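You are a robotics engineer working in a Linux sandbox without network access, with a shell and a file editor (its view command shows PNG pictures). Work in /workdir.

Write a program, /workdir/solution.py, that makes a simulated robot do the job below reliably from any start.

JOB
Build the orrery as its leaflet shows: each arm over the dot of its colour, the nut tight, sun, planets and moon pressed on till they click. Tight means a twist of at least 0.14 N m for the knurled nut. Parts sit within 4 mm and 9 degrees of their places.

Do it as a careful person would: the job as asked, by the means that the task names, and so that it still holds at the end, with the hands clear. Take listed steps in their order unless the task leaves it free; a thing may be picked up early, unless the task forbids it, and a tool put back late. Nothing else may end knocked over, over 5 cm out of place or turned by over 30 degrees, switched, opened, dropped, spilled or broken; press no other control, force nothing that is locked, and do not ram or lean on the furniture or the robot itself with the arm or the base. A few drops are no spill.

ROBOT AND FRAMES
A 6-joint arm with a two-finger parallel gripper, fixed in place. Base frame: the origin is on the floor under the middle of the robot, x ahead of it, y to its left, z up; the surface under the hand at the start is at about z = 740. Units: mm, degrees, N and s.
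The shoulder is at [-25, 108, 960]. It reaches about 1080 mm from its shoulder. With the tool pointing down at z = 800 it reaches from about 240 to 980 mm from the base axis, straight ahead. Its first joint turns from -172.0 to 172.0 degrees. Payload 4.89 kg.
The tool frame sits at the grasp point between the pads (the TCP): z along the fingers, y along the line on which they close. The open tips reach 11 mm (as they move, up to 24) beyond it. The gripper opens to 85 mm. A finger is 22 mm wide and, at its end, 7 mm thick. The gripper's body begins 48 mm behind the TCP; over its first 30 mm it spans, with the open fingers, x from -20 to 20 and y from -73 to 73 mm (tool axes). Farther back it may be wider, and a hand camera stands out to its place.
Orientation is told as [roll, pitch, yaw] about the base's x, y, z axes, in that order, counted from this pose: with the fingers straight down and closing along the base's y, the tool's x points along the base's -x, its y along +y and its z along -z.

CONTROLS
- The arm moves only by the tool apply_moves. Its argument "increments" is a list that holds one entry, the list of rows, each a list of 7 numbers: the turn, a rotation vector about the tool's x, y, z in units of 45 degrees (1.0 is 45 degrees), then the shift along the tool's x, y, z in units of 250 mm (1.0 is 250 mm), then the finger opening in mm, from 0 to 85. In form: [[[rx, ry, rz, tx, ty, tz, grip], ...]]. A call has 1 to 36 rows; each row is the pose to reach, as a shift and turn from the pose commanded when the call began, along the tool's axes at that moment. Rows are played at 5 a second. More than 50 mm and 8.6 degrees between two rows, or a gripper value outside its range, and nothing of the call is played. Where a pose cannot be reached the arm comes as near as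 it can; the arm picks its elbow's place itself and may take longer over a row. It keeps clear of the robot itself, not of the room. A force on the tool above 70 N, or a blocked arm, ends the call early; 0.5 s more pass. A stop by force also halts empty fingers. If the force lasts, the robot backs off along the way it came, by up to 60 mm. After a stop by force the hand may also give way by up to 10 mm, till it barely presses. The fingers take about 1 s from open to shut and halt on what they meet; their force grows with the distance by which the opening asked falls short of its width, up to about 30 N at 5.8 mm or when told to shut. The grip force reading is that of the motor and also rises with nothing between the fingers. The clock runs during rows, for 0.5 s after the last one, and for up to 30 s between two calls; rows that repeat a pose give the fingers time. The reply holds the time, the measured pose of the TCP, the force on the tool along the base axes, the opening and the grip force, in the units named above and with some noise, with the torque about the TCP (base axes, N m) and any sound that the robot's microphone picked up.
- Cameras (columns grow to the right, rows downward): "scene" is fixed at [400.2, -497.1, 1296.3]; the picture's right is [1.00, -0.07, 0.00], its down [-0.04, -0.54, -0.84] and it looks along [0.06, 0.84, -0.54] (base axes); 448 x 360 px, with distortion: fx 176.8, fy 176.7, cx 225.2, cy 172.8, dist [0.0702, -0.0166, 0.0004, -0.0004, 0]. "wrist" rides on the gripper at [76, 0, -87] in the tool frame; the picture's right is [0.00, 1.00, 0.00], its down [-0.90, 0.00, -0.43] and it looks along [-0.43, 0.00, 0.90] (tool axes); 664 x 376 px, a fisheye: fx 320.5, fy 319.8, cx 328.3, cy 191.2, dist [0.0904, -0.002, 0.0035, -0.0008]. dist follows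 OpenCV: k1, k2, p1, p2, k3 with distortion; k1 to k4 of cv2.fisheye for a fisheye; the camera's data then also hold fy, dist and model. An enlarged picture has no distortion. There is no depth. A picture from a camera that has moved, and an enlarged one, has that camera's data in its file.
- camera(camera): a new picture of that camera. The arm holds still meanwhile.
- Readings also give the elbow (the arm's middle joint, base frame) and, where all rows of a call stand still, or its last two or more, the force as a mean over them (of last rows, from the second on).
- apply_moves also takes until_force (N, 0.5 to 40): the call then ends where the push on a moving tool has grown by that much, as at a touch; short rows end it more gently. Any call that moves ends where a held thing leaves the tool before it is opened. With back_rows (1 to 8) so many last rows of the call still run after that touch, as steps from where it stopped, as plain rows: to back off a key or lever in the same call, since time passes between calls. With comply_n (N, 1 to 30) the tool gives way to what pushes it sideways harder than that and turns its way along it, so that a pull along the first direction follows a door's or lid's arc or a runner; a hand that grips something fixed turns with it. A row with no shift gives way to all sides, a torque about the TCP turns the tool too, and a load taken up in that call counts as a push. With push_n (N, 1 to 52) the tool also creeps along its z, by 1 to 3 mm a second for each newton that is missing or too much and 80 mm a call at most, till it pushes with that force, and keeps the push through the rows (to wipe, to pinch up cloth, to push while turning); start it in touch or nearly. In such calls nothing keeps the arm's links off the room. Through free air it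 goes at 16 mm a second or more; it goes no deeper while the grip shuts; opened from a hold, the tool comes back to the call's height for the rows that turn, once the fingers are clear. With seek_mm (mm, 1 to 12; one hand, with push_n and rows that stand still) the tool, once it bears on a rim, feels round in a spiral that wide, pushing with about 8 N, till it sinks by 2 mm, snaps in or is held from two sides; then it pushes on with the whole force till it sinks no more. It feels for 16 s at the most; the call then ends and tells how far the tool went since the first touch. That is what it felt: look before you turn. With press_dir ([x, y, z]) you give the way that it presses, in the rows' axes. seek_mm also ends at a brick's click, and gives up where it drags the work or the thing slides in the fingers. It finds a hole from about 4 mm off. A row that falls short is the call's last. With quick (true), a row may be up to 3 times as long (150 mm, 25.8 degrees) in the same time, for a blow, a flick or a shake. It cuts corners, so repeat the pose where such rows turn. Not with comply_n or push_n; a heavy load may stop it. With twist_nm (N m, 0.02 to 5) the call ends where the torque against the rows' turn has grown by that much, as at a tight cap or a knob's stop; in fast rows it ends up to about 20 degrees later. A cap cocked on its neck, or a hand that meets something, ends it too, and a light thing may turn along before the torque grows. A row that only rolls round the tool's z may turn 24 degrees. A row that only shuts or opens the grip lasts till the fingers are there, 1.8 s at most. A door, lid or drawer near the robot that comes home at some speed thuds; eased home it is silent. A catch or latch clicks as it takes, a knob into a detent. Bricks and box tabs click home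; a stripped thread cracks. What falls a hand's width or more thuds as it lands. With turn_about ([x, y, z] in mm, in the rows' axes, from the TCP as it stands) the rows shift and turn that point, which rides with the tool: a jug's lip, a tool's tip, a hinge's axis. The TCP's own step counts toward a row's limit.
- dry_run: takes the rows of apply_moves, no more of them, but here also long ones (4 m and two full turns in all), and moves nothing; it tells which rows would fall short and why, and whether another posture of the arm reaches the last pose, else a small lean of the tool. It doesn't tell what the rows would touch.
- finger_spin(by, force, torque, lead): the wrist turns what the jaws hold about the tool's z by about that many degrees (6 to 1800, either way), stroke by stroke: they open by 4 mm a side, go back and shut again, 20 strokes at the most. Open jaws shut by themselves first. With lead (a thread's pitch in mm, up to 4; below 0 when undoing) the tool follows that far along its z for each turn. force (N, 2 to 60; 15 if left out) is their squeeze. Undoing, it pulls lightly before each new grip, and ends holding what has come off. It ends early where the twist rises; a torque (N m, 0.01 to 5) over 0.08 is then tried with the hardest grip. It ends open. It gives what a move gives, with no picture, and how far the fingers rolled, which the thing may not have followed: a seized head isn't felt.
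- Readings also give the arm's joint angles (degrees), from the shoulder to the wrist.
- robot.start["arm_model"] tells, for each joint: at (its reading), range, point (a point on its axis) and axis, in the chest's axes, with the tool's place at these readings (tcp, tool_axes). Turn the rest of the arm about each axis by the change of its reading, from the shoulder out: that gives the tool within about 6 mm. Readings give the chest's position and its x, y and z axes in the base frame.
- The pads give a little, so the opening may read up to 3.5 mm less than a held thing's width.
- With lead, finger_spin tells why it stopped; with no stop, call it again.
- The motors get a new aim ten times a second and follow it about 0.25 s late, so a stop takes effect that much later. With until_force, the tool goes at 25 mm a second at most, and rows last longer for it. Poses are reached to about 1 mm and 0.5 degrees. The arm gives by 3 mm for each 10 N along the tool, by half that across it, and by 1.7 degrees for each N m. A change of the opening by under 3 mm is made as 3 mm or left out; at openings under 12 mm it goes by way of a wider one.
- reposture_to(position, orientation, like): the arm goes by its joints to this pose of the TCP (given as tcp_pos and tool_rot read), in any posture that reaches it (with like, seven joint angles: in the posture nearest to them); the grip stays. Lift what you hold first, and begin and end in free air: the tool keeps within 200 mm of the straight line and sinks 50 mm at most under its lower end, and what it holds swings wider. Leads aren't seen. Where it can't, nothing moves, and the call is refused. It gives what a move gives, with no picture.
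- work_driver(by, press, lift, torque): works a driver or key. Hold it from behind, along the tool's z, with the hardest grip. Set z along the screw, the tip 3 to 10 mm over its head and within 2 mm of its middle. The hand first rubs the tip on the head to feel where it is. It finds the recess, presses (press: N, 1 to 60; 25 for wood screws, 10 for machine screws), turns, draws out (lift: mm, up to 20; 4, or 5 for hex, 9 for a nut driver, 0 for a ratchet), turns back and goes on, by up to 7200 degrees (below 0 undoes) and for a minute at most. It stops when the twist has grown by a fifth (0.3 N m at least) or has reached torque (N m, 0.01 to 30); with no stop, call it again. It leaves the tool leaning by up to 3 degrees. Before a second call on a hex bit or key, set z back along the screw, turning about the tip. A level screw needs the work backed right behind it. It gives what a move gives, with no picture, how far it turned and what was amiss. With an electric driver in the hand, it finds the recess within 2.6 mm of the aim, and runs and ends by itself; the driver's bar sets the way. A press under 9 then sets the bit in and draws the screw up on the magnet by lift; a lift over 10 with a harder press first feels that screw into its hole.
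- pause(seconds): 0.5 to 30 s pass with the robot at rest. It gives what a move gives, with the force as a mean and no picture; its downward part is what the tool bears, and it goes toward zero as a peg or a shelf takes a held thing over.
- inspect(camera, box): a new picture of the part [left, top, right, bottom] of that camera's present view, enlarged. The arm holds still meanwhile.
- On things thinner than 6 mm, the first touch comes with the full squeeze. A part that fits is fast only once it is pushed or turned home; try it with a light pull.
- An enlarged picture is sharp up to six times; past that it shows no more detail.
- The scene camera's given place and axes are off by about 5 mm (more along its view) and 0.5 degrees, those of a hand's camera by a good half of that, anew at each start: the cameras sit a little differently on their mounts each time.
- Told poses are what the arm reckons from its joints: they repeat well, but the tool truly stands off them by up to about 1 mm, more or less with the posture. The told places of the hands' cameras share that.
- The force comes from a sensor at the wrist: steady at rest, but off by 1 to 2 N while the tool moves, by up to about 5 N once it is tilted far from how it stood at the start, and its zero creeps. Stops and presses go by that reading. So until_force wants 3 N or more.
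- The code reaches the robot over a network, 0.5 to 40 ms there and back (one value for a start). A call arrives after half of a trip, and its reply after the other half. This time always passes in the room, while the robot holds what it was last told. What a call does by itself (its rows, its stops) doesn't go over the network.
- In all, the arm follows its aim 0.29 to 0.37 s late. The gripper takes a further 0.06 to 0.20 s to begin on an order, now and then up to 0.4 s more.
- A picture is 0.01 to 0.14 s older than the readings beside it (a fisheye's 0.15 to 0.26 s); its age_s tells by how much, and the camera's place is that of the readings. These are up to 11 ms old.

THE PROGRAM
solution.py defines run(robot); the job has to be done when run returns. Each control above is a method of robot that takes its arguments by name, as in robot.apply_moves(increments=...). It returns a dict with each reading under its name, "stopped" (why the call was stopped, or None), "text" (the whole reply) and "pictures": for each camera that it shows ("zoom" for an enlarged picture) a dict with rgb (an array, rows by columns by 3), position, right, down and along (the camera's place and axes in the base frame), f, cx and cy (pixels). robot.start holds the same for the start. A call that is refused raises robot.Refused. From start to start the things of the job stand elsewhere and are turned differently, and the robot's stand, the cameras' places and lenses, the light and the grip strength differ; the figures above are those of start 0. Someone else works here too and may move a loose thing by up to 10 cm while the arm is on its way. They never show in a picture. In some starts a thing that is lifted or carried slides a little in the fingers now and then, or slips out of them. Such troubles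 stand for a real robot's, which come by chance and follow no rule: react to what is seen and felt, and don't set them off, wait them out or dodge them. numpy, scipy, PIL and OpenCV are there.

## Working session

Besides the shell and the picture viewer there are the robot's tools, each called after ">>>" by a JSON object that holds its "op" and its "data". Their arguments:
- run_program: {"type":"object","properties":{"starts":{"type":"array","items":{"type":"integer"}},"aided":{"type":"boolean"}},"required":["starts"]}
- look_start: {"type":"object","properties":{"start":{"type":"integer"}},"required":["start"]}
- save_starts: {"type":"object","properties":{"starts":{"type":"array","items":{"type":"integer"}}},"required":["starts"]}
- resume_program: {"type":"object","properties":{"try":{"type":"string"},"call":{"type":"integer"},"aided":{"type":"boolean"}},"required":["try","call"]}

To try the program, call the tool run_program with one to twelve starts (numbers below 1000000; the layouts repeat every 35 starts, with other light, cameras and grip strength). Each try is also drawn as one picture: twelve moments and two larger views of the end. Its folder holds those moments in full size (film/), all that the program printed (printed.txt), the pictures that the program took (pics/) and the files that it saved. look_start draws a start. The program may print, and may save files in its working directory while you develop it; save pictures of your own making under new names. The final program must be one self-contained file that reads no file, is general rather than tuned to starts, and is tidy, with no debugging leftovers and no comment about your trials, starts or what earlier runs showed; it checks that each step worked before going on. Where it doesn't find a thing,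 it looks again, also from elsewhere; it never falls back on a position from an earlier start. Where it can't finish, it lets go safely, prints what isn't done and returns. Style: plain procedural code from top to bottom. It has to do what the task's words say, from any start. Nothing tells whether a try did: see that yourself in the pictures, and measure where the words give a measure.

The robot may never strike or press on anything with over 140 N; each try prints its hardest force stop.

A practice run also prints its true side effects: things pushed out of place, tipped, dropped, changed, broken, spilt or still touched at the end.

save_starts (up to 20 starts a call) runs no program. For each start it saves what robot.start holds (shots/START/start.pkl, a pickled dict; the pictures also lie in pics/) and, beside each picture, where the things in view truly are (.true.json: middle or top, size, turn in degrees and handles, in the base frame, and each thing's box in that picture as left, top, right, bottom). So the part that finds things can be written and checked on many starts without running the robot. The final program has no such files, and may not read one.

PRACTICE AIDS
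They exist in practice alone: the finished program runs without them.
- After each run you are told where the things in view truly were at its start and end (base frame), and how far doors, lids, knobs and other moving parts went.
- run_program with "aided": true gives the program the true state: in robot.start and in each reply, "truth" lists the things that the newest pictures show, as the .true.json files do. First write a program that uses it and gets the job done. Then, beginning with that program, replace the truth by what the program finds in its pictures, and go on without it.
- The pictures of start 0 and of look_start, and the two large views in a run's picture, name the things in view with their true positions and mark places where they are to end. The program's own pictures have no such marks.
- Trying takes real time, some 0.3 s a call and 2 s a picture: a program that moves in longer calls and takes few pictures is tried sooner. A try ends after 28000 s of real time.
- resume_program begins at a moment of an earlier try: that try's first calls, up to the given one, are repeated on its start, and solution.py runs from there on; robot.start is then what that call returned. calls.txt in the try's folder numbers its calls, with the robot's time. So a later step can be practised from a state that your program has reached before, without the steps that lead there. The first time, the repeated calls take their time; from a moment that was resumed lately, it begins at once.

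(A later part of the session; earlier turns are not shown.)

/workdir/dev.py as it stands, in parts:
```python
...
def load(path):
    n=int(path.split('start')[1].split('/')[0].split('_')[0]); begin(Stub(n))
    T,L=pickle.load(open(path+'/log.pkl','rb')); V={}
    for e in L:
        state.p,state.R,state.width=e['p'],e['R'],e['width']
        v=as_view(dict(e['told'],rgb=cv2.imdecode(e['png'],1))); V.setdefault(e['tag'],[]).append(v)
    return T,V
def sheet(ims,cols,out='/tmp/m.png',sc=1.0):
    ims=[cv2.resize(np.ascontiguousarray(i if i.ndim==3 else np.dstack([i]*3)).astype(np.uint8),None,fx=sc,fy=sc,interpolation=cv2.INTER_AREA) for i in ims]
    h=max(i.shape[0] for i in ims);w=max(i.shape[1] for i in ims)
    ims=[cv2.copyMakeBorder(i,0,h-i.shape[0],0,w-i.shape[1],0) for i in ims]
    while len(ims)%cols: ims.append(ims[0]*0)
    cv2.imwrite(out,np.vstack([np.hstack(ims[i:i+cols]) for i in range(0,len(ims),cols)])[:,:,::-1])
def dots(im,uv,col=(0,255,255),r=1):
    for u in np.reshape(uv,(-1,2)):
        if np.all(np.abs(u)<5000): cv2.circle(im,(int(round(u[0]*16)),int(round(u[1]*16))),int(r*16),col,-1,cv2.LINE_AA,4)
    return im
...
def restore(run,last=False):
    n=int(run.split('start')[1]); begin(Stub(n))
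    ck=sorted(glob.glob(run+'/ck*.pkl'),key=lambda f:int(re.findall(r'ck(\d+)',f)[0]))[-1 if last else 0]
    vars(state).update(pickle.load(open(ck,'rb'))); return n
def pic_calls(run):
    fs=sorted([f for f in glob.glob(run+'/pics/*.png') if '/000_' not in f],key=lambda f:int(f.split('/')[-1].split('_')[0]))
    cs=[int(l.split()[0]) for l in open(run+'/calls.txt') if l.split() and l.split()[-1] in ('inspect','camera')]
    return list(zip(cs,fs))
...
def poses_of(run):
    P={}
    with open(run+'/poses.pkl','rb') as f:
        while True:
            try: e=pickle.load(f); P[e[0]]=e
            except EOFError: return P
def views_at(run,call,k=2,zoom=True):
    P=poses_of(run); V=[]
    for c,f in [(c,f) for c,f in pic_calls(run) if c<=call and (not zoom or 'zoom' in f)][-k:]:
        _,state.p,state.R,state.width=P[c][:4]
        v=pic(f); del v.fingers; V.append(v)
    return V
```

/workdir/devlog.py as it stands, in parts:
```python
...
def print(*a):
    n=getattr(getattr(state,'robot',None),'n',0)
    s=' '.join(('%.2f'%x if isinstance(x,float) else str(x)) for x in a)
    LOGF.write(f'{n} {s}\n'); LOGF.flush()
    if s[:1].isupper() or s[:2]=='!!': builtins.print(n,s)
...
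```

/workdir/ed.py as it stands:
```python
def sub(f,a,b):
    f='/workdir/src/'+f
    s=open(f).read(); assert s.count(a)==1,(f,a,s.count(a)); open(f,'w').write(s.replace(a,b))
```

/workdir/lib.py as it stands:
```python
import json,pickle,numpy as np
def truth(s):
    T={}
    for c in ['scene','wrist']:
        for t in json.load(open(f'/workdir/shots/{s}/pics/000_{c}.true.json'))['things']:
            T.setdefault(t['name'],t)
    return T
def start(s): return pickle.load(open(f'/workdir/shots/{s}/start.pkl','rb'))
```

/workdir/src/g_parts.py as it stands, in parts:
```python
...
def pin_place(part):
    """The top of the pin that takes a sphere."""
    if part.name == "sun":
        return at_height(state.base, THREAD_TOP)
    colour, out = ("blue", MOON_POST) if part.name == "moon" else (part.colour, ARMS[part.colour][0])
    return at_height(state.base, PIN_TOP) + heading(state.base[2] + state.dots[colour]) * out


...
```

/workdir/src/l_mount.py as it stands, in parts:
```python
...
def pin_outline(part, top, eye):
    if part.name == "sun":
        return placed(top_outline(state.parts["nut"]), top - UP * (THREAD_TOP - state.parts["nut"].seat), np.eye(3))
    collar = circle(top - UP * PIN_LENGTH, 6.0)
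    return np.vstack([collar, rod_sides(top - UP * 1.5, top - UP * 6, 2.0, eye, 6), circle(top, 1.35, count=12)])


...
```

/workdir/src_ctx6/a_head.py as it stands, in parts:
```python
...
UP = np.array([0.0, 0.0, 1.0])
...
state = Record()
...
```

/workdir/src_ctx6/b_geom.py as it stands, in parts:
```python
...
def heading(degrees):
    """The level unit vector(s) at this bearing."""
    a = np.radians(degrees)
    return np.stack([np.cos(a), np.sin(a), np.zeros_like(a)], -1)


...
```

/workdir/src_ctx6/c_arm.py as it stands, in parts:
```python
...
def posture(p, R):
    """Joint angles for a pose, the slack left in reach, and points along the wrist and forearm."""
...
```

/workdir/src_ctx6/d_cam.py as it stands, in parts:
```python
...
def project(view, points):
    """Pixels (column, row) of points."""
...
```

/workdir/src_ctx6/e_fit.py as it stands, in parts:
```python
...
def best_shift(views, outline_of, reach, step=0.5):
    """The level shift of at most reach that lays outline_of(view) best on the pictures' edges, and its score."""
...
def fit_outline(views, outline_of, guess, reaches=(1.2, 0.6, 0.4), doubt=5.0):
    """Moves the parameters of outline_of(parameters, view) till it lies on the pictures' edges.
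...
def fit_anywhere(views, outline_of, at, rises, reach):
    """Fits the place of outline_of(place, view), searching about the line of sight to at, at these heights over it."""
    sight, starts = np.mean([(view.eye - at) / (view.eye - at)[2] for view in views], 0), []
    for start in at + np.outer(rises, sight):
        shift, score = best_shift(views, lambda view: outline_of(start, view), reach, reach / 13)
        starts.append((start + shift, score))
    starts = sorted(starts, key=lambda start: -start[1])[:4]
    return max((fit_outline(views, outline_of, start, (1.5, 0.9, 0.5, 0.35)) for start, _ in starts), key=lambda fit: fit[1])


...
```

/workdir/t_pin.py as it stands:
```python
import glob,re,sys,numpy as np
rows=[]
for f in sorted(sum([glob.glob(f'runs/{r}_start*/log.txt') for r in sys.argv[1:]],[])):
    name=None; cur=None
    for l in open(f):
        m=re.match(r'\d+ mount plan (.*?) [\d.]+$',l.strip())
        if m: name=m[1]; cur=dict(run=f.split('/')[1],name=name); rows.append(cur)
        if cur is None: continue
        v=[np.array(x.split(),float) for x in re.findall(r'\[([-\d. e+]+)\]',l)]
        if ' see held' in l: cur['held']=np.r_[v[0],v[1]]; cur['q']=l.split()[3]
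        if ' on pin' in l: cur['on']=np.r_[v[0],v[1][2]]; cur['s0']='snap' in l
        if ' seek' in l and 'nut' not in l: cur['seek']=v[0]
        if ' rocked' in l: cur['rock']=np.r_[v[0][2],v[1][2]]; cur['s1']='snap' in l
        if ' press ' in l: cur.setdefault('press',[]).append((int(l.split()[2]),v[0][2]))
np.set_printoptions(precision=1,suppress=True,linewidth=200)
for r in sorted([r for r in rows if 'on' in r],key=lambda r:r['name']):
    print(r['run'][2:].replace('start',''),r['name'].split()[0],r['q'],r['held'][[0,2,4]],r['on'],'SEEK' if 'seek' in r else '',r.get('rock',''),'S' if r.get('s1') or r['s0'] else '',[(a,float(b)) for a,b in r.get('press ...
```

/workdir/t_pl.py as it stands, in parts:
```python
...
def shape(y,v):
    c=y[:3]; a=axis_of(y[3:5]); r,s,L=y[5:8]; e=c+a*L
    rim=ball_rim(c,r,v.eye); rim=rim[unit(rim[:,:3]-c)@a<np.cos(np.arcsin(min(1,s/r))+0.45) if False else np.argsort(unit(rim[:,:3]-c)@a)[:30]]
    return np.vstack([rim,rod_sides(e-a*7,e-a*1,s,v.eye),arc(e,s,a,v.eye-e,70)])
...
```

```bash
cd /workdir; python t_pin.py 026 | cut -c1-150; grep -h -B3 -A2 "sway" runs/026_*/log.txt | grep -c . ; for s in 14 18; do echo == $s; grep -B9 -A3 "not on its pin" runs/026_start$s/log.txt | cut -c1-170; done
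```

```text
6_10 black 0.93 [-0.7  0.1 -0.3] [ 0.5 -0.1 -9.8 -0.4]  [-11.1   6.2]  [(14, -2.0)]
6_12 black 0.98 [-1.4  0.1  0.5] [-0.7  0.2 -5.8  1. ]  [-12.4   5.7]  [(20, -2.3)]
6_14 black 0.94 [-0.3  0.6 -0.8] [ 0.1 -0.7 -8.4  0.4]  [-9.3  5.9]  [(14, -1.6)]
6_15 black 0.85 [-0.9  0.5  1.7] [-0.5 -1.3 -5.3  2.1]  [-11.4   6.5]  [(20, -2.6)]
6_16 black 0.92 [-0.5  0.2 -0.5] [ 0.1 -0.1 -8.1  0.5]  [-9.1  5.9]  [(14, -1.7)]
6_18 black 0.95 [-0.5  0.5 -0.3] [-0.3 -0.3 -7.3 -0.1]  [-10.2   6.5]  [(14, -2.7)]
6_8 black 0.96 [-0.3  0.3 -0.5] [-0.1 -0.  -9.  -0.1]  [-10.7   5.6]  [(14, -1.6)]
6_9 black 0.80 [-0.8  0.8  0.2] [-0.   0.4 -5.2  1.8]  [-11.1   6.8]  [(20, -2.0)]
6_10 blue 1.00 [-1.3  0.8  0.2] [ 1.   0.3 -5.   1.9]  [-10.7   6. ]  [(20, -4.1)]
6_12 blue 1.00 [-1.4  0.9  0.4] [ 0.6  0.1 -4.7  1.2]  [-11.2   5.4]  [(20, -4.3)]
6_14 blue 1.00 [-0.6  1.4  0.3] [ 0.7  0.4 -9.1  0.4]  [-9.9  6. ]  [(14, -2.4)]
6_15 blue 1.00 [-0.3  0.8 -0. ] [ 0.9  0.2 -3.6  2.1]  [-8.7  4.4]  [(20, -4.7)]
6_16 blue 1.00 [-0.   0.   0.2] [ 0.7  0.1 -9.1 -0.3]  [-10.2   6.1]  [(20, -4.2)]
6_18 blue 1.00 [-1.6  1.   0.2] [ 0.2 -0.3 -8.   0.5]  [-10.3   5.6]  [(20, -4.7)]
6_8 blue 0.89 [-1.8  0.6  0.4] [-0.4  0.6 -7.1  0.6]  [-10.8   5.7]  [(20, -4.8)]
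6_9 blue 1.00 [-1.2  0.1  0.2] [-0.7 -0.1 -6.6  0.5]  [-9.5  6.3]  [(20, -4.1)]
6_10 green 0.98 [-1.7  1.4  0.4] [  0.2   0.1 -11.1  -0.8]  [-13.1   6.2]  [(20, -2.1)]
6_12 green 0.98 [-1.4  0.2  0.3] [ 0.2  0.5 -6.2  1.2]  [-12.    5.7]  [(20, -3.5)]
6_14 green 1.00 [0.8 0.6 0.6] [-0.8  0.3 -3.1  4.5]  [-3.9  7.4]  []
6_14 green 0.98 [ 0.3 -0.  -0.1] [-0.2  1.1 -8.3  1.3]  [-8.8  6.9]  [(14, -2.4)]
6_15 green 0.98 [-0.2 -0.5  0.4] [-0.2  0.1 -8.8 -0.2]  [-10.8   4.4]  [(20, -4.1)]
6_16 green 1.00 [-1.   1.2  0.3] [ -0.3   0.2 -10.3  -0.8]  [-12.5   6. ]  [(20, -2.0)]
6_18 green 1.00 [-1.1  0.9  1.4] [-0.2 -0.  -8.  -0.4]  [-11.4   4.5]  [(20, -3.5)]
6_8 green 0.98 [-0.4  0.2 -0.2] [ 0.1  0.5 -9.4 -0. ]  [-11.9   6.1]  [(20, -3.0)]
6_9 green 1.00 [-1.2  0.5  0.3] [ 0.2 -0.2 -4.8  1.1]  [-11.1   6.2]  [(20, -3.8)]
6_10 moon 0.97 [-0.8 -0.2 -0.9] [  0.6  -0.3 -10.2  -0.1]  [-14.6   5.6]  [(14, -4.9)]
6_12 moon 0.98 [-1.4  0.6  0.2] [ 0.8  0.1 -6.8  0.9]  [-15.7   6.2]  [(14, -5.3)]
6_14 moon 0.93 [ 0.1  0.3 -1.5] [  0.    0.  -10.6  -0.1]  [-15.1   6. ]  [(20, -6.0)]
6_15 moon 0.97 [-0.3  0.4 -0.4] [ 0.1 -0.3 -9.1  0.3]  [-16.    6.1]  [(14, -4.5)]
6_16 moon 0.90 [ 0.7  0.2 -0.4] [  1.    0.2 -11.5  -0.4]  [-14.4   6. ]  [(14, -3.6)]
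6_18 moon 0.94 [-0.3 -0.1 -0.1] [ 0.2  0.1 -7.8  0.9]  [-9.9  5.8]  []
6_18 moon 0.93 [-1.   1.7  0.3] [ 1.1  0.1 -7.3  1.4]  [-14.6   5.5]  [(14, -3.1)]
6_8 moon 0.91 [-0.5  0.6 -0.2] [-0.2 -0.1 -7.9  0.5]  [-16.4   5.7]  [(14, -3.5)]
6_9 moon 0.84 [-0.2  0.3 -0.2] [-0.2 -0.7 -6.6  0.2]  [-14.5   6.6]  [(14, -3.5)]
6_10 orange 0.93 [-0.4  0.9  0.4] [  0.3  -0.5 -10.   -0.3]  [-13.8   5.2]  [(14, -5.5)]
6_12 orange 0.98 [-1.8 -0.   0.2] [ 1.1 -1.3 -6.2  2.4]  [-13.2   5.7]  [(38, -13.9)]
6_14 orange 1.00 [ 0.3  0.6 -0. ] [  0.7  -0.6 -10.   -0.2]  [-13.1   6. ]  [(14, -5.7)]
6_15 orange 0.97 [-0.1  0.2  0.1] [-0.2 -0.  -7.9  0. ]  [-12.9   6.4]  [(14, -6.3)]
6_16 orange 1.00 [-0.2  0.4  0.3] [  0.5  -1.1 -10.2  -0.4]  [-12.9   5. ]  [(20, -7.5)]
6_18 orange 1.00 [-0.3  0.6  0. ] [ 0.5  0.3 -8.9 -0.2]  [-13.8   5.7]  [(14, -6.1)]
6_8 orange 0.95 [-0.4  0.2  0.4] [ 0.3 -0.2 -8.5 -0.2]  [-13.4   5.2]  [(20, -8.8)]
6_9 orange 1.00 [-0.3  0.7  0.1] [ 0.3  0.1 -6.   0.2]  [-13.8   6.2]  [(20, -7.4)]
6_10 purple 0.84 [ 0.6 -0.5 -1.5] [ 0.1  0.5 -9.3 -0.1]  [-13.4   6.1]  [(20, -9.6)]
6_12 purple 0.95 [-0.3 -1.3 -1.1] [ 0.4 -0.3 -7.8  1.1]  [-11.3   5.4]  [(20, -10.6)]
6_14 purple 0.95 [ 1.  -0.5 -1.4] [ 0.6  0.5 -9.7 -0.1]  [-13.2   5.3]  [(14, -7.3)]
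6_15 purple 0.85 [-0.7  0.1 -0.2] [ 0.6  0.  -8.3  0.4]  [-12.6   6.2]  [(20, -10.5)]
6_16 purple 1.00 [ 0.6  0.2 -0.7] [ -0.3   1.3 -10.    0. ]  [-12.9   5.8]  [(14, -6.2)]
6_18 purple 0.90 [ 0.9 -0.4 -1.6] [-0.2  0.3 -8.3  0.1]  [-12.4   5.8]  [(20, -10.5)]
6_8 purple 0.92 [ 0.3  0.3 -1.6] [-0.3  0.2 -8.2  0.4]  [-12.4   5.8]  [(20, -10.1)]
6_9 purple 0.95 [ 0.9 -0.9 -1.6] [ 0.2  0.3 -5.8  0.5]  [-12.2   5.6]  [(20, -10.2)]
6_10 red 1.00 [-0.2  0.1 -0.4] [-0.2  0.8 -8.6 -0. ]  [-14.1   5.6]  [(20, -8.4)]
6_12 red 1.00 [-0.8 -0.1  0.1] [-0.3 -0.  -4.6  0.6]  [-15.6   4.2]  [(31, -10.6)]
6_14 red 1.00 [ 0.4 -0.3 -0.3] [-0.8 -0.1 -9.1 -0.1]  [-13.3   5.6]  [(20, -7.8)]
6_15 red 0.98 [-0.  -0.1 -0.4] [-0.1 -0.1 -7.9  0.2]  [-13.7   5.1]  [(20, -6.8)]
6_16 red 1.00 [ 0.2 -0.1 -0.4] [-1.2 -0.1 -9.7  0.1]  [-14.4   5.9]  [(25, -7.9)]
6_18 red 0.98 [-1.3  1.2 -0.2] [-0.3  0.  -8.   0. ]  [-15.4   5.3]  [(25, -8.5)]
6_8 red 1.00 [-1.   0.2 -0.4] [-0.4  0.7 -6.6  1.2]  [-15.1   4.9]  [(31, -9.9)]
6_9 red 1.00 [-0.6  0.9 -0.1] [ 0.1  0.  -5.5  0.7]  [-14.1   5.8]  [(20, -6.5)]
6_10 sun 0.97 [ 0.4  0.1 -0.2] [-0.4 -0.1 -9.  -0.2]  [-10.4   5.5]  [(20, -1.6)]
6_12 sun 0.95 [-1.2  0.4  0.2] [ 0.3 -0.1 -4.3  0.5]  [-10.1   4.7]  [(20, -1.2)]
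6_14 sun 1.00 [ 0.9  0.3 -0.3] [ 0.1  0.6 -9.   0.2]  [-9.1  7.3]  [(14, -0.9)]
6_15 sun 0.97 [-0.3 -1.   0.5] [ 0.3 -0.4 -7.2  0.1]  [-10.2   5.8]  [(20, -1.5)]
6_16 sun 1.00 [ 0.1  0.6 -0. ] [-0.  -0.2 -8.6  0.5]  [-8.7  7.1]  [(14, -1.3)]
6_18 sun 0.97 [-0.5  0.5 -0.1] [ 0.4  0.2 -9.2 -0.4]  [-10.5   5.9]  [(14, -1.7)]
6_8 sun 0.96 [-0.8  0.4  0.1] [ 0.2 -0.  -9.4 -0.3]  [-9.7  5.4]  [(20, -2.0)]
6_9 sun 1.00 [-0.7  0.2 -0.1] [-0.2 -0.1 -5.3  0.3]  [-9.7  6.8]  [(20, -0.8)]
113
== 14
584 see pin 0.98 [ 0.2  0.5 -1.2]
586 held fits [22.4 65.8 56.9 20.5]
586 see held 0.71 [1.7 0.7 3.3] [ 1.5  1.6 -0. ]
588 sink 5 0.14 [0.1 0.6 2.5]
589 sink 5 -0.06 [0.2 0.7 4.5]
589 on pin [-0.8  0.3 -3.1] [0.2 0.7 4.5] 
590 rocked [-0.7  1.  -3.9] [-0.1  0.3  7.4] 
591 eased [-0.9  0.2 -3.3] [0.8 0.7 2.6] 
593 !! heard thud
596 Green planet: the green planet is not on its pin.
604 see green planet 0.37 [611.  389.8 757.4] 45.69
604 see green planet 0.92 [577.5 406.4 753.7] 59.10
604 ready? green planet lying 141.0 32.5
== 18
680 mount plan moon 0.57
684 see pin 0.70 [-2.2  2.  -0.2]
686 held fits [94.3 94.3 94.3 75.7]
686 see held 0.95 [-1.4  0.2  1.8] [-1.2  0.1  0. ]
688 sink 5 -4.80 [-0.5  0.2  0.9]
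688 on pin [ 0.2  0.1 -7.8] [-0.5  0.2  0.9] 
689 rocked [-0.  -0.2 -9.9] [-2.  -0.5  5.8] 
690 eased [-0.2 -0.5 -8.4] [-1.3 -0.3  3.1] 
691 !! heard thud
695 Moon: the moon is not on its pin.
703 see moon not there [755.7 228.1 740. ]
711 see moon 0.77 [823.  273.1 754.5] 0.00
711 ready? moon  20.4 17.0
```

```bash
cd /workdir; awk '$1>=290 && $1<=490' runs/026_start18/log.txt | grep -v survey | cut -c1-170
```

```text
293 see green planet 0.90 [582.6 -25.3 748.4] 77.20
293 ready? green planet lying 0.4 1000.0
293 take green planet cost 0.4 lean 39 31.00 [581.5 -17.8 767.1]
296 width 20.00 20.00
297 set down green planet cost 0.0 [583.  -25.6 759.6]
300 held fits [98.3 98.3 98.3 98.3]
300 see held 0.98 [ 0.4 -0.4  0.6] [-0.   0.2  0. ]
302 touch [-0.3 -0.4 -0.4]
307 see green planet 0.95 [582.2 -26.3 759.2] 0.00
307 ready? green planet  0.2 1000.0
343 see fallen blue arm 0.21 [729.5 -14.1 775.3] 24.83
343 see blue arm not there [825.  -57.9 738.9]
347 see fallen blue arm 0.27 [695.7 -19.2 856.8] 153.53
347 see blue arm not there [805.7 -49.6 783.6]
351 see fallen blue arm 0.22 [725.  -19.3 741.7] 31.57
351 see blue arm not there [ 658.6 -166.3  783.3]
351 Blue arm: the blue arm is not to be seen.
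387 see fallen blue arm 0.20 [802.2 -58.8 763.6] 145.14
387 see blue arm not there [753.2  -1.5 820.2]
391 see fallen blue arm 0.21 [681.8 -34.7 862.2] 126.24
391 see blue arm not there [698.3 -60.1 832.8]
396 see fallen blue arm 0.23 [704.8 -32.5 798.3] 20.24
396 see blue arm not there [717.6 -23.  734.8]
396 Blue arm: the blue arm is not to be seen.
432 see blue arm 0.89 [398.3 291.4 739.9] 0.00
432 ready? blue arm  1.2 1000.0
436 see black planet 0.92 [630.7 -12.7 756. ] 0.00
436 ready? black planet  0.7 1000.0
441 see green planet 0.92 [582.1 -26.5 759. ] 0.00
441 ready? green planet  0.2 1000.0
445 see moon 0.91 [630.  419.4 754.6] 0.00
445 ready? moon  0.7 1000.0
449 see blue planet 0.86 [751.5 -99.  758.1] 0.00
449 ready? blue planet  0.3 1000.0
453 see red planet 0.73 [752.6 322.1 756.9] 0.00
453 ready? red planet  0.4 1000.0
457 see orange planet 1.00 [798.7 -62.8 763.5] 0.00
457 ready? orange planet  0.1 1000.0
462 see purple planet 0.97 [837.7 295.2 760. ] 0.00
462 ready? purple planet  0.1 1000.0
467 see sun 0.94 [666.2 -48.5 767.2] 0.00
467 ready? sun  0.1 1000.0
472 see gear 0.96 [735.4 -21.3 740. ] 0.00
472 ready? gear  0.2 1000.0
472 take gear cost 0.2 lean 0 65.00 [735.4 -21.3 762.3]
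474 short [-0.1  0.2  3.7]
474 Gear: the hand met something on its way down.
478 see gear 1.00 [704.8  27.6 739.3] 0.00
478 ready? gear  0.1 1000.0
478 take gear cost 0.1 lean 0 65.00 [704.8  27.6 762.3]
481 width 52.40 54.00
482 mount plan gear 0.09
484 see dial 0.90 [ 0.1  0.3 -0. ]
485 held fits [97.1 97.1 97.1 97.1]
485 see held 0.97 [-0.8  0.1 -0.1] [ 0.  -0.   0.1]
488 sink 7 -3.51 [-0.2  0.5 -1. ]
```

```bash
cd /workdir; grep "see pin" runs/026_start18/log.txt; grep -B12 -A3 "^7[2-9][0-9] see pin" runs/026_start18/log.txt | head -0; ls runs/026_start18/n06[789]* runs/026_start18/n07[0-5]*; ls runs/026_start14/n05[789]*; cat mm.py
```

```text
621 see pin 0.87 [-0.3  0.1  1.2]
633 see pin 0.95 [-3.4 -0.5 -0.3]
658 see pin 0.91 [-0.3 -0.2 -0.5]
684 see pin 0.70 [-2.2  2.  -0.2]
733 see pin 0.91 [ 0.8  0.2 -2.1]
759 see pin 0.91 [ 0.9 -0.1 -2.5]
786 see pin 0.94 [1.4 0.7 3.1]
815 see pin 0.74 [0.5 0.7 0.2]
840 see pin 0.88 [1.  0.2 0.1]
866 see pin 0.86 [0.  0.1 1.2]
runs/026_start18/n0676_moon.jpg
runs/026_start18/n0684_pin.jpg
runs/026_start18/n0686_held.jpg
runs/026_start18/n0703_moon_not_there.jpg
runs/026_start18/n0711_moon.jpg
runs/026_start18/n0718_held.jpg
runs/026_start18/n0725_moon.jpg
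runs/026_start18/n0733_pin.jpg
runs/026_start18/n0736_held.jpg
runs/026_start18/n0751_blue_planet.jpg
runs/026_start18/n0759_pin.jpg
runs/026_start14/n0576_green_planet.jpg
runs/026_start14/n0584_pin.jpg
runs/026_start14/n0586_held.jpg
import sys,cv2,numpy as np,glob
fs=sum([sorted(glob.glob(a)) for a in sys.argv[3:]],[]); cols=int(sys.argv[1]); sc=float(sys.argv[2]); T=[]
for f in fs:
    im=cv2.imread(f); cv2.putText(im,f.split('/')[-1][:24],(5,22),0,.7,(0,255,255),2)
    T+=[im[:,i:i+500] for i in range(0,im.shape[1],500)] if f.endswith('jpg') and im.shape[0]==500 else [im]
T=[cv2.resize(t,None,fx=sc,fy=sc,interpolation=cv2.INTER_AREA) for t in T]; h=max(t.shape[0] for t in T); w=max(t.shape[1] for t in T)
T=[cv2.copyMakeBorder(t,0,h-t.shape[0],0,w-t.shape[1],0) for t in T]
while len(T)%cols: T.append(T[0]*0)
cv2.imwrite('/tmp/m.png',np.vstack([np.hstack(T[i:i+cols]) for i in range(0,len(T),cols)]))
```

```bash
cd /workdir; python mm.py 3 0.8 runs/026_start18/n0684_pin.jpg runs/026_start18/n0686_held.jpg runs/026_start18/n0733_pin.jpg runs/026_start18/n0736_held.jpg runs/026_start14/n0584_pin.jpg runs/026_start14/n0586_held.jpg
```

```text
(no output)
```

View /tmp/m.png

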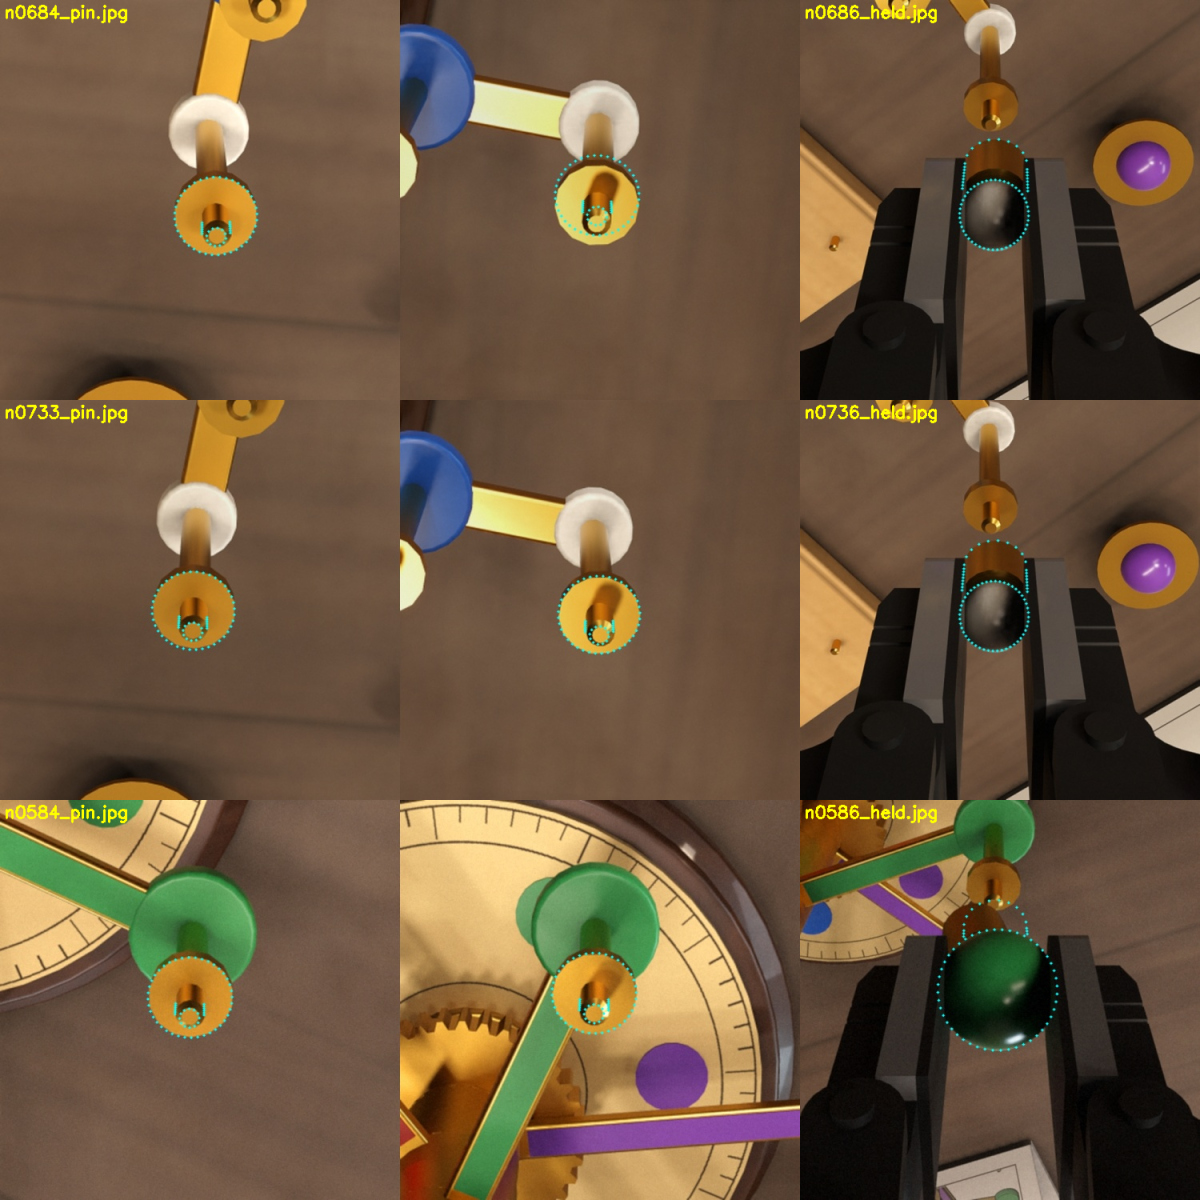

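```bash
cd /workdir; grep -h "eased" runs/026_*/log.txt | sed 's/.*eased \[//; s/\]//g; s/\[//g' | awk '{print $3, $6}' | sort -n | awk '{printf "%s/%s ", $1,$2}'; echo; grep -h -A1 "sway" runs/026_*/log.txt | grep -c "sway.*snap"; grep -h "sway" runs/026_*/log.txt | cut -c1-80 | head -40; grep -h "see pin" runs/02[456]_*/log.txt | awk '{print $4}' | sort -n | head -30 | tr '\n' ' '
```

```text
-14.6/3.3 -14.3/3.4 -14./3.1 -13.9/3.2 -13.8/3.2 -13.6/3.2 -13.3/3.2 -13.1/3.2 -13./3. -12.8/3.2 -12.8/3.3 -12.8/3.6 -12.7/2.8 -12.7/3.5 -12.4/2.9 -12.3/2.6 -12.1/2.8 -12./3. -11.9/2.7 -11.8/3.2 -11.7/2.8 -11.7/3. -11.6/3.2 -11.4/2.9 -11.4/2.9 -11.3/2.9 -11.3/3. -11.3/3.3 -11.2/3.4 -11./3. -11./3.2 -10.8/2.4 -10.8/2.8 -10.8/3.3 -10.7/3.4 -10.6/2.8 -10.4/2.4 -10.4/2.9 -10.4/2.9 -10.4/3.3 -10.4/3.5 -10.3/2.4 -10.1/3.5 -10./2.3 -10./3.4 -10./3.5 -9.9/1.9 -9.9/3.1 -9.8/2.9 -9.6/2.3 -9.6/2.3 -9.6/2.9 -9.4/3.3 -9.3/3.4 -9.2/2.8 -9.2/2.8 -9./2. -9./2.7 -8.8/2.8 -8.7/3.1 -8.6/2.6 -8.5/2.1 -8.4/3.1 -7.8/2.8 -7.8/2.9 -3.3/2.6 
13
592 sway 20 [-3.4  0.3 -8.9] [-8.   0.4 21.4] snap
577 sway 20 [-1.7 -1.3 -6.8] [-5.2 -1.7 20.3] 
579 sway 25 [-3.1 -2.6 -9. ] [-2.8 -2.3 25.4] 
581 sway 31 [ -5.9  -3.2 -10.8] [-7.1 -0.1 31.3] snap
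609 sway 20 [ 1.5 -0.6 -9.4] [ 0.8 -2.8 19. ] 
611 sway 25 [  2.   -1.5 -10.7] [ 1.1 -3.4 25.1] 
613 sway 31 [  1.9  -2.8 -12.7] [ 1.5 -3.8 31.8] 
615 sway 38 [  3.8  -4.6 -14.1] [ 1.8 -5.8 38.7] snap
680 sway 20 [ 3.4  0.7 -6.4] [ 8.7  2.4 19.5] snap
733 sway 20 [-3.2 -0.9 -8.2] [-6.9 -2.6 20.7] snap
616 sway 20 [-3.7 -0.6 -8.1] [-7.1 -2.8 20.9] snap
512 sway 20 [-3.  -0.5 -6.4] [-4.8 -2.9 18.9] 
514 sway 25 [-5.7 -1.6 -8.2] [-8.6 -5.1 25.7] snap
542 sway 20 [ 2.6 -2.5 -7.6] [ 3.2 -5.4 19.5] snap
800 sway 20 [-0.9 -2.5 -6.6] [-5.4 -3.7 19.8] 
802 sway 25 [-2.9 -5.  -8.9] [-7.6 -4.1 24.3] snap
529 sway 20 [ 1.1  2.7 -3. ] [ 0.   6.2 19.6] snap
610 sway 20 [-1.   1.1 -6.8] [-0.6  2.7 18.9] 
612 sway 25 [-2.   1.9 -8.9] [-2.   3.  25.2] 
614 sway 31 [ -4.2   3.4 -10.5] [-5.9  4.5 32.3] snap
641 sway 20 [ 1.1 -4.  -8.9] [ 0.1 -4.8 19.5] snap
553 sway 20 [ 0.6  4.4 -6.8] [-0.2  8.3 20. ] snap
0.62 0.68 0.70 0.70 0.73 0.73 0.74 0.74 0.75 0.75 0.75 0.76 0.76 0.77 0.77 0.77 0.79 0.79 0.80 0.80 0.80 0.80 0.80 0.81 0.81 0.81 0.81 0.81 0.82 0.82 
```

```bash
cd /workdir; cat > t_pinfit.py <<'EOF'
from dev import *
import builtins,dev
ims=[]; Q=[]
for run in sorted(sum([glob.glob(f'runs/{r}_start*') for r in sys.argv[1:]],[])):
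    if not glob.glob(run+'/ck*') or not glob.glob(run+'/pics/*') or not glob.glob(run+'/poses.pkl'): continue
    restore(run,True); P=poses_of(run)
    for l in open(run+'/log.txt'):
        if ' see pin' not in l: continue
        n=int(l.split()[0]); old=np.array(' '.join(re.findall(r'\[([-\d. e+]+)\]',l)).split(),float); q0=float(l.split()[3])
        if q0>0.86: continue
        V=views_at(run,n,2); part=state.parts[P[n][5] or 'sun']; state.base=P[n][6]
        t=time.time(); top=pin_place(part)
        top,q=fit_anywhere(V, lambda x, view: pin_outline(part, x, view.eye), top, np.arange(-6, 7.0), 8)
        d=top-pin_place(part)-old
        builtins.print(run[5:],n,part.name,q0,'%.2f'%q,old,d,'%.1fs'%(time.time()-t))
        if q<0.78:
            for v in V:
                o=pin_outline(part,top,v.eye); im=dots(v.rgb.copy(),project(v,o[:,:3]),r=1.5); c=project(v,top-UP*8).astype(int); h=im.shape[0]//4
                ims.append(cv2.resize(im[max(c[1]-h,0):c[1]+h,max(c[0]-h,0):c[0]+h],(200,200),interpolation=cv2.INTER_AREA))
sheet(ims,6)
EOF
cat > e3.py <<'EOF'
from ed import sub
sub('e_fit.py','''    starts = sorted(starts, key=lambda start: -start[1])[:4]
    return max((fit_outline(views, outline_of, start, (1.5, 0.9, 0.5, 0.35)) for start, _ in starts), key=lambda fit: fit[1])
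''','''    starts = [start for start, _ in sorted(starts, key=lambda start: -start[1])[:4]]
    for _ in range(2):
        best = max((fit_outline(views, outline_of, start, (1.5, 0.9, 0.5, 0.35)) for start in starts), key=lambda fit: fit[1])
        starts = [best[0]] + [best[0] + sight * rise for rise in (-6, -3, 3, 6)] + list(best[0] + 1.5 * heading(np.arange(0, 360, 90)))
        if best[1] > 0.88:
            break
    return best
''')
EOF
python e3.py; time python t_pinfit.py 024 025 026
```

```text
024_start1 516 blue planet 0.85 0.88 [ 0.1  0.3 -0.8] [-0.01 -0.06  0.06] 1.4s
024_start17 714 purple planet 0.81 0.82 [ 4.1  0.8 -3.8] [ 0.06  0.03 -0.02] 1.3s
024_start27 426 sun 0.79 0.80 [-0.   0.3  0.3] [-0.06 -0.02  0.06] 1.1s
024_start27 438 black planet 0.75 0.78 [-3.8  0.8 -1.7] [ 0.    0.   -0.03] 1.4s
024_start27 489 moon 0.7 0.70 [-0.3  0.6 -0.5] [-0.03 -0.03  0.07] 1.4s
024_start27 513 blue planet 0.73 0.83 [ 0.4  0.4 -3. ] [-0.13  0.17 -1.7 ] 1.4s
024_start27 539 red planet 0.73 0.74 [ 2.  -0.7  1.6] [ 0.02  0.02 -0.04] 1.5s
024_start27 566 orange planet 0.62 0.67 [ 0.2 -0.1 -0.8] [-0.34  0.03 -1.11] 1.5s
024_start4 513 moon 0.83 0.84 [0.1 0.3 0. ] [-0.02  0.03  0.06] 1.3s
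024_start4 586 orange planet 0.82 0.84 [-0.7  1.2  0.7] [ 0.02  0.03 -0.04] 1.4s
024_start4 675 sun 0.76 0.77 [0.6 1.6 1.2] [ 0.01 -0.02 -0.02] 1.1s
024_start5 539 blue planet 0.77 0.80 [ 1.   0.5 -4.5] [-0.04 -0.02 -0.  ] 1.4s
024_start5 565 red planet 0.79 0.79 [1.6 0.1 3.3] [-0.14  0.16 -1.22] 1.4s
024_start5 626 purple planet 0.86 0.86 [ 3.4 -1.   0.4] [-0.   -0.01  0.02] 1.3s
024_start5 651 sun 0.83 0.83 [0.1 0.1 0.6] [ 0.05  0.   -0.04] 1.0s
024_start6 657 purple planet 0.8 0.80 [0.6 2.1 2. ] [-0.03 -0.01 -0.05] 1.4s
025_start34 578 sun 0.85 0.84 [0.2 0.4 1.3] [ 0.01  0.02 -0.07] 1.0s
025_start34 590 black planet 0.84 0.87 [-2.9  1.1  0.2] [-0.12  0.07 -0.25] 1.4s
025_start34 657 black planet 0.8 0.82 [-1.2  0.4 -1.2] [ 0.03 -0.04 -0.03] 1.4s
025_start34 682 green planet 0.82 0.84 [ 1.6  1.6 -0. ] [ 0.01  0.02 -0.03] 1.3s
025_start34 706 moon 0.76 0.72 [0.1 1.9 0. ] [-0.12  0.07 -0.49] 1.4s
025_start34 730 blue planet 0.74 0.79 [ 0.4  1.7 -1.4] [ 0.08  0.32 -1.64] 1.4s
025_start34 1062 purple planet 0.81 0.84 [0.7 0.4 0.9] [ 0.01 -0.04 -0.05] 1.3s
025_start34 1087 sun 0.68 0.69 [0.4 0.5 0.9] [ 0.05  0.01 -0.28] 1.1s
026_start12 536 blue planet 0.75 0.80 [ 0.5  0.1 -1.6] [-0.09  0.24 -1.45] 1.4s
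026_start12 655 sun 0.83 0.84 [-0.1  0.2  0.9] [ 0.04 -0.04  0.04] 1.0s
026_start14 639 green planet 0.81 0.82 [-0.3  0.1 -3.2] [-0.04  0.   -0.05] 1.4s
026_start15 453 sun 0.77 0.77 [0.1 0.3 0.4] [ 0.04 -0.03 -0.03] 1.0s
026_start15 465 black planet 0.75 0.77 [-3.4  1.5  0. ] [0.02 0.01 0.02] 1.4s
026_start15 575 blue planet 0.82 0.83 [ 0.4  1.5 -3.8] [ 0.03  0.03 -0.  ] 1.4s
026_start15 683 sun 0.8 0.80 [-0.1  0.1  1. ] [ 0.04  0.02 -0.06] 1.1s
026_start16 471 blue planet 0.77 0.79 [ 0.5  1.  -3. ] [-0.03  0.28 -1.48] 1.4s
026_start18 684 moon 0.7 0.73 [-2.2  2.  -0.2] [ 0.06  0.02 -0.07] 1.5s
026_start18 815 orange planet 0.74 0.81 [0.5 0.7 0.2] [-0.03  0.24 -0.9 ] 1.4s
026_start18 866 sun 0.86 0.87 [0.  0.1 1.2] [ 0.02 -0.04 -0.01] 1.1s
026_start9 413 sun 0.81 0.83 [0.1 0.4 1. ] [ 0.08  0.01 -0.5 ] 1.1s
026_start9 452 green planet 0.81 0.80 [-0.9  0.4 -0.3] [ 0.01  0.04 -0.04] 1.4s
026_start9 512 blue planet 0.8 0.80 [-0.2 -0.7 -3.1] [ 0.04  0.04 -0.02] 1.4s
026_start9 539 red planet 0.8 0.80 [-0.3 -1.5  2.3] [ 0.04 -0.    0.03] 1.4s
026_start9 619 sun 0.83 0.83 [0.3 0.1 0.2] [-0.04  0.02  0.01] 1.1s
real	0m54.538s
user	0m54.069s
sys	0m0.214s
```

```bash
cd /workdir; sed -n '678,694p' runs/026_start18/calls.txt; python - <<'EOF'
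from dev import *
run='runs/026_start18'; restore(run,True); P=poses_of(run)
for n in (684,733):
    for c,f in [(c,f) for c,f in pic_calls(run) if c<=n][-2:]:
        d=json.load(open(f[:-4]+'.json')); print(c,f,d.get('age_s'),d['position'],P[c][1],posture(P[c][1],P[c][2]).joints)
    V=views_at(run,n,2); part=state.parts['moon']; state.base=P[n][6]
    for v in V:
        top,q=fit_anywhere([v], lambda x, view: pin_outline(part, x, view.eye), pin_place(part), np.arange(-1, 1.1), 8)
        s=(v.eye-top)/(v.eye-top)[2]; print(q,top-pin_place(part), top+s*(pin_place(part)[2]-2-top[2])-pin_place(part),s)
EOF
```

```text
678 1783.9 s apply_moves
679 1785.3 s apply_moves
680 1786.9 s apply_moves
681 1792.2 s apply_moves
682 1792.2 s inspect
683 1795.7 s apply_moves
684 1795.7 s inspect
685 1798.5 s apply_moves
686 1798.5 s inspect
687 1800.2 s apply_moves
688 1802.0 s apply_moves
689 1807.4 s apply_moves
690 1809.7 s apply_moves
691 1810.9 s apply_moves
692 1812.1 s apply_moves
693 1813.3 s apply_moves
694 1814.7 s apply_moves
682 runs/026_start18/pics/743_zoom.png 0.178 [716.4, 178.1, 1061.2] [765.1 236.  973.7] [  8.1   35.85  67.23 103.3   89.94 -41.7 ]
684 runs/026_start18/pics/745_zoom.png 0.185 [709.2, 267.5, 1060.9] [767.6 219.8 973.7] [  6.81  35.4   68.01 103.77  89.94  46.81]
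0.96875 [-1.92  2.32 -1.33] [-1.76  2.52 -2.  ] [-0.24 -0.29  1.  ]
0.96875 [-1.    1.   -0.33] [-0.53  0.6  -2.  ] [-0.28  0.24  1.  ]
731 runs/026_start18/pics/793_zoom.png 0.171 [716.3, 178.7, 1061.2] [764.2 236.  973.4] [  8.15  35.91  67.1  102.94  90.07 -41.65]
733 runs/026_start18/pics/795_zoom.png 0.178 [709.3, 266.9, 1060.6] [767.1 219.  973.2] [  6.75  35.47  67.9  103.44  89.93  46.75]
1.0 [ 1.35  0.91 -4.97] [ 0.61  0.09 -2.  ] [-0.25 -0.28  1.  ]
0.984375 [ 1.54 -0.31 -4.39] [ 0.86  0.25 -2.  ] [-0.29  0.24  1.  ]
```

```bash
cd /workdir; cat > t_pinrel.py <<'EOF'
from dev import *
import builtins,dev
rows=[]
for run in sorted(sum([glob.glob(f'runs/{r}_start*') for r in sys.argv[1:]],[])):
    if not glob.glob(run+'/ck*') or not glob.glob(run+'/pics/*') or not glob.glob(run+'/poses.pkl'): continue
    restore(run,True); P=poses_of(run); L=open(run+'/log.txt').read().splitlines()
    vec=lambda l:np.array(re.findall(r'\[([-\d. e+]+)\]',l)[0].split(),float)
    for i,l in enumerate(L):
        if ' see pin' not in l or 'see held' not in L[i+2]: continue
        n=int(L[i+2].split()[0]); part=state.parts[P[n][5]]; state.base=P[n][6]
        top=pin_place(part)+vec(l); V=views_at(run,n,1)
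        on=[x for x in L[i:i+12] if 'on pin' in x]; rk=[x for x in L[i:i+12] if 'rocked' in x]
        if not on or not rk: continue
        sh,_=best_shift(V,lambda v: pin_outline(part,top,v.eye),4)
        seen,q=fit_outline(V,lambda x,v: pin_outline(part,x,v.eye),top+sh,(1.0,0.6,0.35),np.array([3,3,0.05]))
        R=P[n][2]; rows.append((part.name,run[7:],q,(R.T@(seen-top))[:2],(R.T@vec(on[0]))[:2],(R.T@vec(rk[0]))[:2],vec(rk[0])[2]))
for r in sorted(rows,key=lambda r:r[0]):
    if r[2]>0.6: print(r[0][:6],r[1],'%.2f'%r[2],*[np.round(x,1) for x in r[3:]])
EOF
time python t_pinrel.py 026 | cut -c1-110
```

```text
black  6_start10 0.89 [ 0.2 -0.2] [-0.4 -0.2] [-0.7 -0.8] -11.1
black  6_start12 0.97 [ 0.3 -0. ] [0.7 0.2] [-0.1  0.1] -12.4
black  6_start14 0.91 [-0.4  0.1] [ 0.1 -0.7] [-0.2 -0.5] -9.3
black  6_start15 0.89 [ 0.3 -0.1] [ 0.6 -1.2] [ 0.2 -1.3] -11.4
black  6_start16 0.89 [-0.6  0. ] [-0.1 -0.1] [-0.3 -0.6] -9.1
black  6_start18 0.95 [-0.2 -0. ] [ 0.2 -0.3] [-0.1 -0.4] -10.2
black  6_start8 0.98 [0.  0.1] [ 0.1 -0. ] [ 0.2 -0.1] -10.7
black  6_start9 0.98 [ 0.1 -0.1] [-0.2  0.3] [-0.2  0.3] -11.1
blue p 6_start10 0.86 [ 0. -0.] [-1.  0.] [-1.1  0.1] -10.7
blue p 6_start12 0.89 [0.1 0.2] [-0.6 -0. ] [-0.9 -0.4] -11.2
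blue p 6_start14 0.91 [0.1 0.4] [-0.8  0.2] [-1.2  0.1] -9.9
blue p 6_start15 0.86 [-0.6 -0.1] [-0.9  0. ] [-0.8  0.2] -8.7
blue p 6_start16 0.92 [ 0.  -0.1] [-0.7 -0.1] [-0.9 -0.1] -10.2
blue p 6_start18 0.97 [-0.1  0. ] [-0.2 -0.3] [-0.9  0.2] -10.3
blue p 6_start8 0.97 [-0.   0.1] [0.6 0.5] [-1.1  0. ] -10.8
blue p 6_start9 0.92 [-0.5 -0.3] [0.5 0.6] [ 0.5 -0.1] -9.5
green  6_start10 0.92 [-0.1 -0.1] [-0.3  0. ] [-0.2  0.7] -13.1
green  6_start12 0.97 [-0.   0.3] [-0.3  0.4] [-0.   0.7] -12.0
green  6_start14 0.81 [ 0.2 -0.2] [0.6 0.6] [0.2 1.2] -3.9
green  6_start14 0.88 [-1.  -0.1] [-0.3  1.1] [-0.3  1.2] -8.8
green  6_start15 0.94 [ 0.2 -0.2] [0.2 0.1] [0.7 0.7] -10.8
green  6_start16 0.97 [0.3 0.1] [0.2 0.3] [0.  0.9] -12.5
green  6_start18 0.91 [-0.1 -0.1] [ 0.2 -0. ] [0.9 0.1] -11.4
green  6_start8 0.98 [ 0.  -0.1] [-0.1  0.5] [-0.   1.1] -11.9
green  6_start9 0.94 [-0.5 -0.1] [-0.  -0.3] [-1.  -0.3] -11.1
moon 6_start10 0.91 [ 0.3 -0. ] [-0.5 -0.4] [-1.4 -0.4] -14.6
moon 6_start12 0.91 [0.1 0. ] [-0.8  0. ] [-1.3  0.2] -15.7
moon 6_start14 0.97 [0.1 0.1] [-0.  -0.1] [-1.4 -0.1] -15.1
moon 6_start15 0.94 [ 0.2 -0.3] [-0.1 -0.3] [-1.   0.1] -16.0
moon 6_start16 0.95 [0.1 0.1] [-1.  -0.2] [-0.9 -0.5] -14.4
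moon 6_start18 0.94 [-1.3 -0.7] [-0.2  0.1] [ 0.  -0.2] -9.9
moon 6_start18 0.91 [ 0.2 -0.1] [-1.1  0. ] [-1.4  0.6] -14.6
moon 6_start8 0.98 [ 0.5 -0.1] [ 0.2 -0.2] [-0.9  0.1] -16.4
orange 6_start10 0.84 [0.3 0.1] [-0.3 -0.6] [-0.9 -2. ] -13.8
orange 6_start12 0.88 [-0.3  0. ] [-1.1 -1.3] [-1.8 -1.6] -13.2
orange 6_start14 0.88 [0.1 0.1] [-0.6 -0.7] [-1.2 -2. ] -13.1
orange 6_start15 0.86 [ 0.3 -0.2] [0.2 0. ] [-1. -2.] -12.9
orange 6_start16 0.91 [-0.1  0.2] [-0.3 -1.2] [-0.8 -1.9] -12.9
orange 6_start18 0.88 [0.3 0.2] [-0.5  0.3] [-2.4 -0.7] -13.8
orange 6_start8 0.95 [0.1 0.2] [-0.3 -0.1] [-0.5 -1.4] -13.4
orange 6_start9 0.95 [-0.1  0. ] [-0.3  0. ] [0.7 0.2] -13.8
purple 6_start10 0.91 [0.4 0.1] [-0.3  0.5] [-1.5  2. ] -13.4
purple 6_start12 0.86 [-0.1 -0.1] [-0.2 -0.5] [-0.3  1.9] -11.3
purple 6_start14 0.83 [0.3 0.1] [-0.8  0.1] [-2.1  1.4] -13.2
purple 6_start15 0.88 [ 0.2 -0. ] [ 2.1 -0.2] [2.8 2.1] -12.6
purple 6_start18 0.80 [0.1 0.1] [0.2 0.4] [-0.8  2.2] -12.4
purple 6_start8 0.73 [ 0.  -0.2] [0.3 0.2] [-1.5  1.1] -12.4
purple 6_start9 0.67 [0.1 0.1] [-0.3  0.2] [-1.7 -1.1] -12.2
red pl 6_start10 0.94 [ 0.2 -0.1] [-0.1  0.8] [1.5 0.8] -14.1
red pl 6_start12 0.81 [0. 0.] [0.3 0. ] [ 1.8 -0.4] -15.6
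red pl 6_start14 0.98 [-0.3  0.3] [0.8 0.2] [2.1 0.9] -13.3
red pl 6_start15 0.94 [-0.1  0. ] [ 0.1 -0. ] [ 1.3 -0.1] -13.7
red pl 6_start16 0.94 [-0.5 -0.3] [1.1 0.3] [1.2 0.5] -14.4
red pl 6_start18 0.94 [ 0.1 -0.1] [ 0.3 -0. ] [ 1.2 -1.3] -15.4
red pl 6_start8 0.92 [ 0.  -0.1] [0.4 0.7] [1.3 0.8] -15.1
red pl 6_start9 0.95 [-0.   0.2] [-0.1 -0. ] [-0.9  1.6] -14.1
sun 6_start10 0.83 [ 0.4 -0.1] [0.4 0.1] [-0.6 -0.1] -10.4
sun 6_start12 0.75 [0.2 0.1] [-0.3 -0.1] [0.1 0.5] -10.1
sun 6_start14 0.83 [ 0.2 -0.1] [-0.3  0.5] [-0.5  0.2] -9.1
sun 6_start15 0.80 [0.1 0. ] [-0.2 -0.5] [-0.4  0.2] -10.2
sun 6_start16 0.89 [-0.2  0.3] [ 0.1 -0.1] [-0.2  0.1] -8.7
sun 6_start18 0.83 [ 0.3 -0. ] [-0.2  0.4] [-0.3  0.3] -10.5
sun 6_start8 0.90 [0.1 0.1] [ 2.7 -0. ] [2.6 0.4] -9.7
sun 6_start9 0.82 [ 0.2 -0.1] [ 0.2 -0. ] [-0.2 -0.2] -9.7
real	0m4.204s
user	0m4.266s
sys	0m0.170s
```

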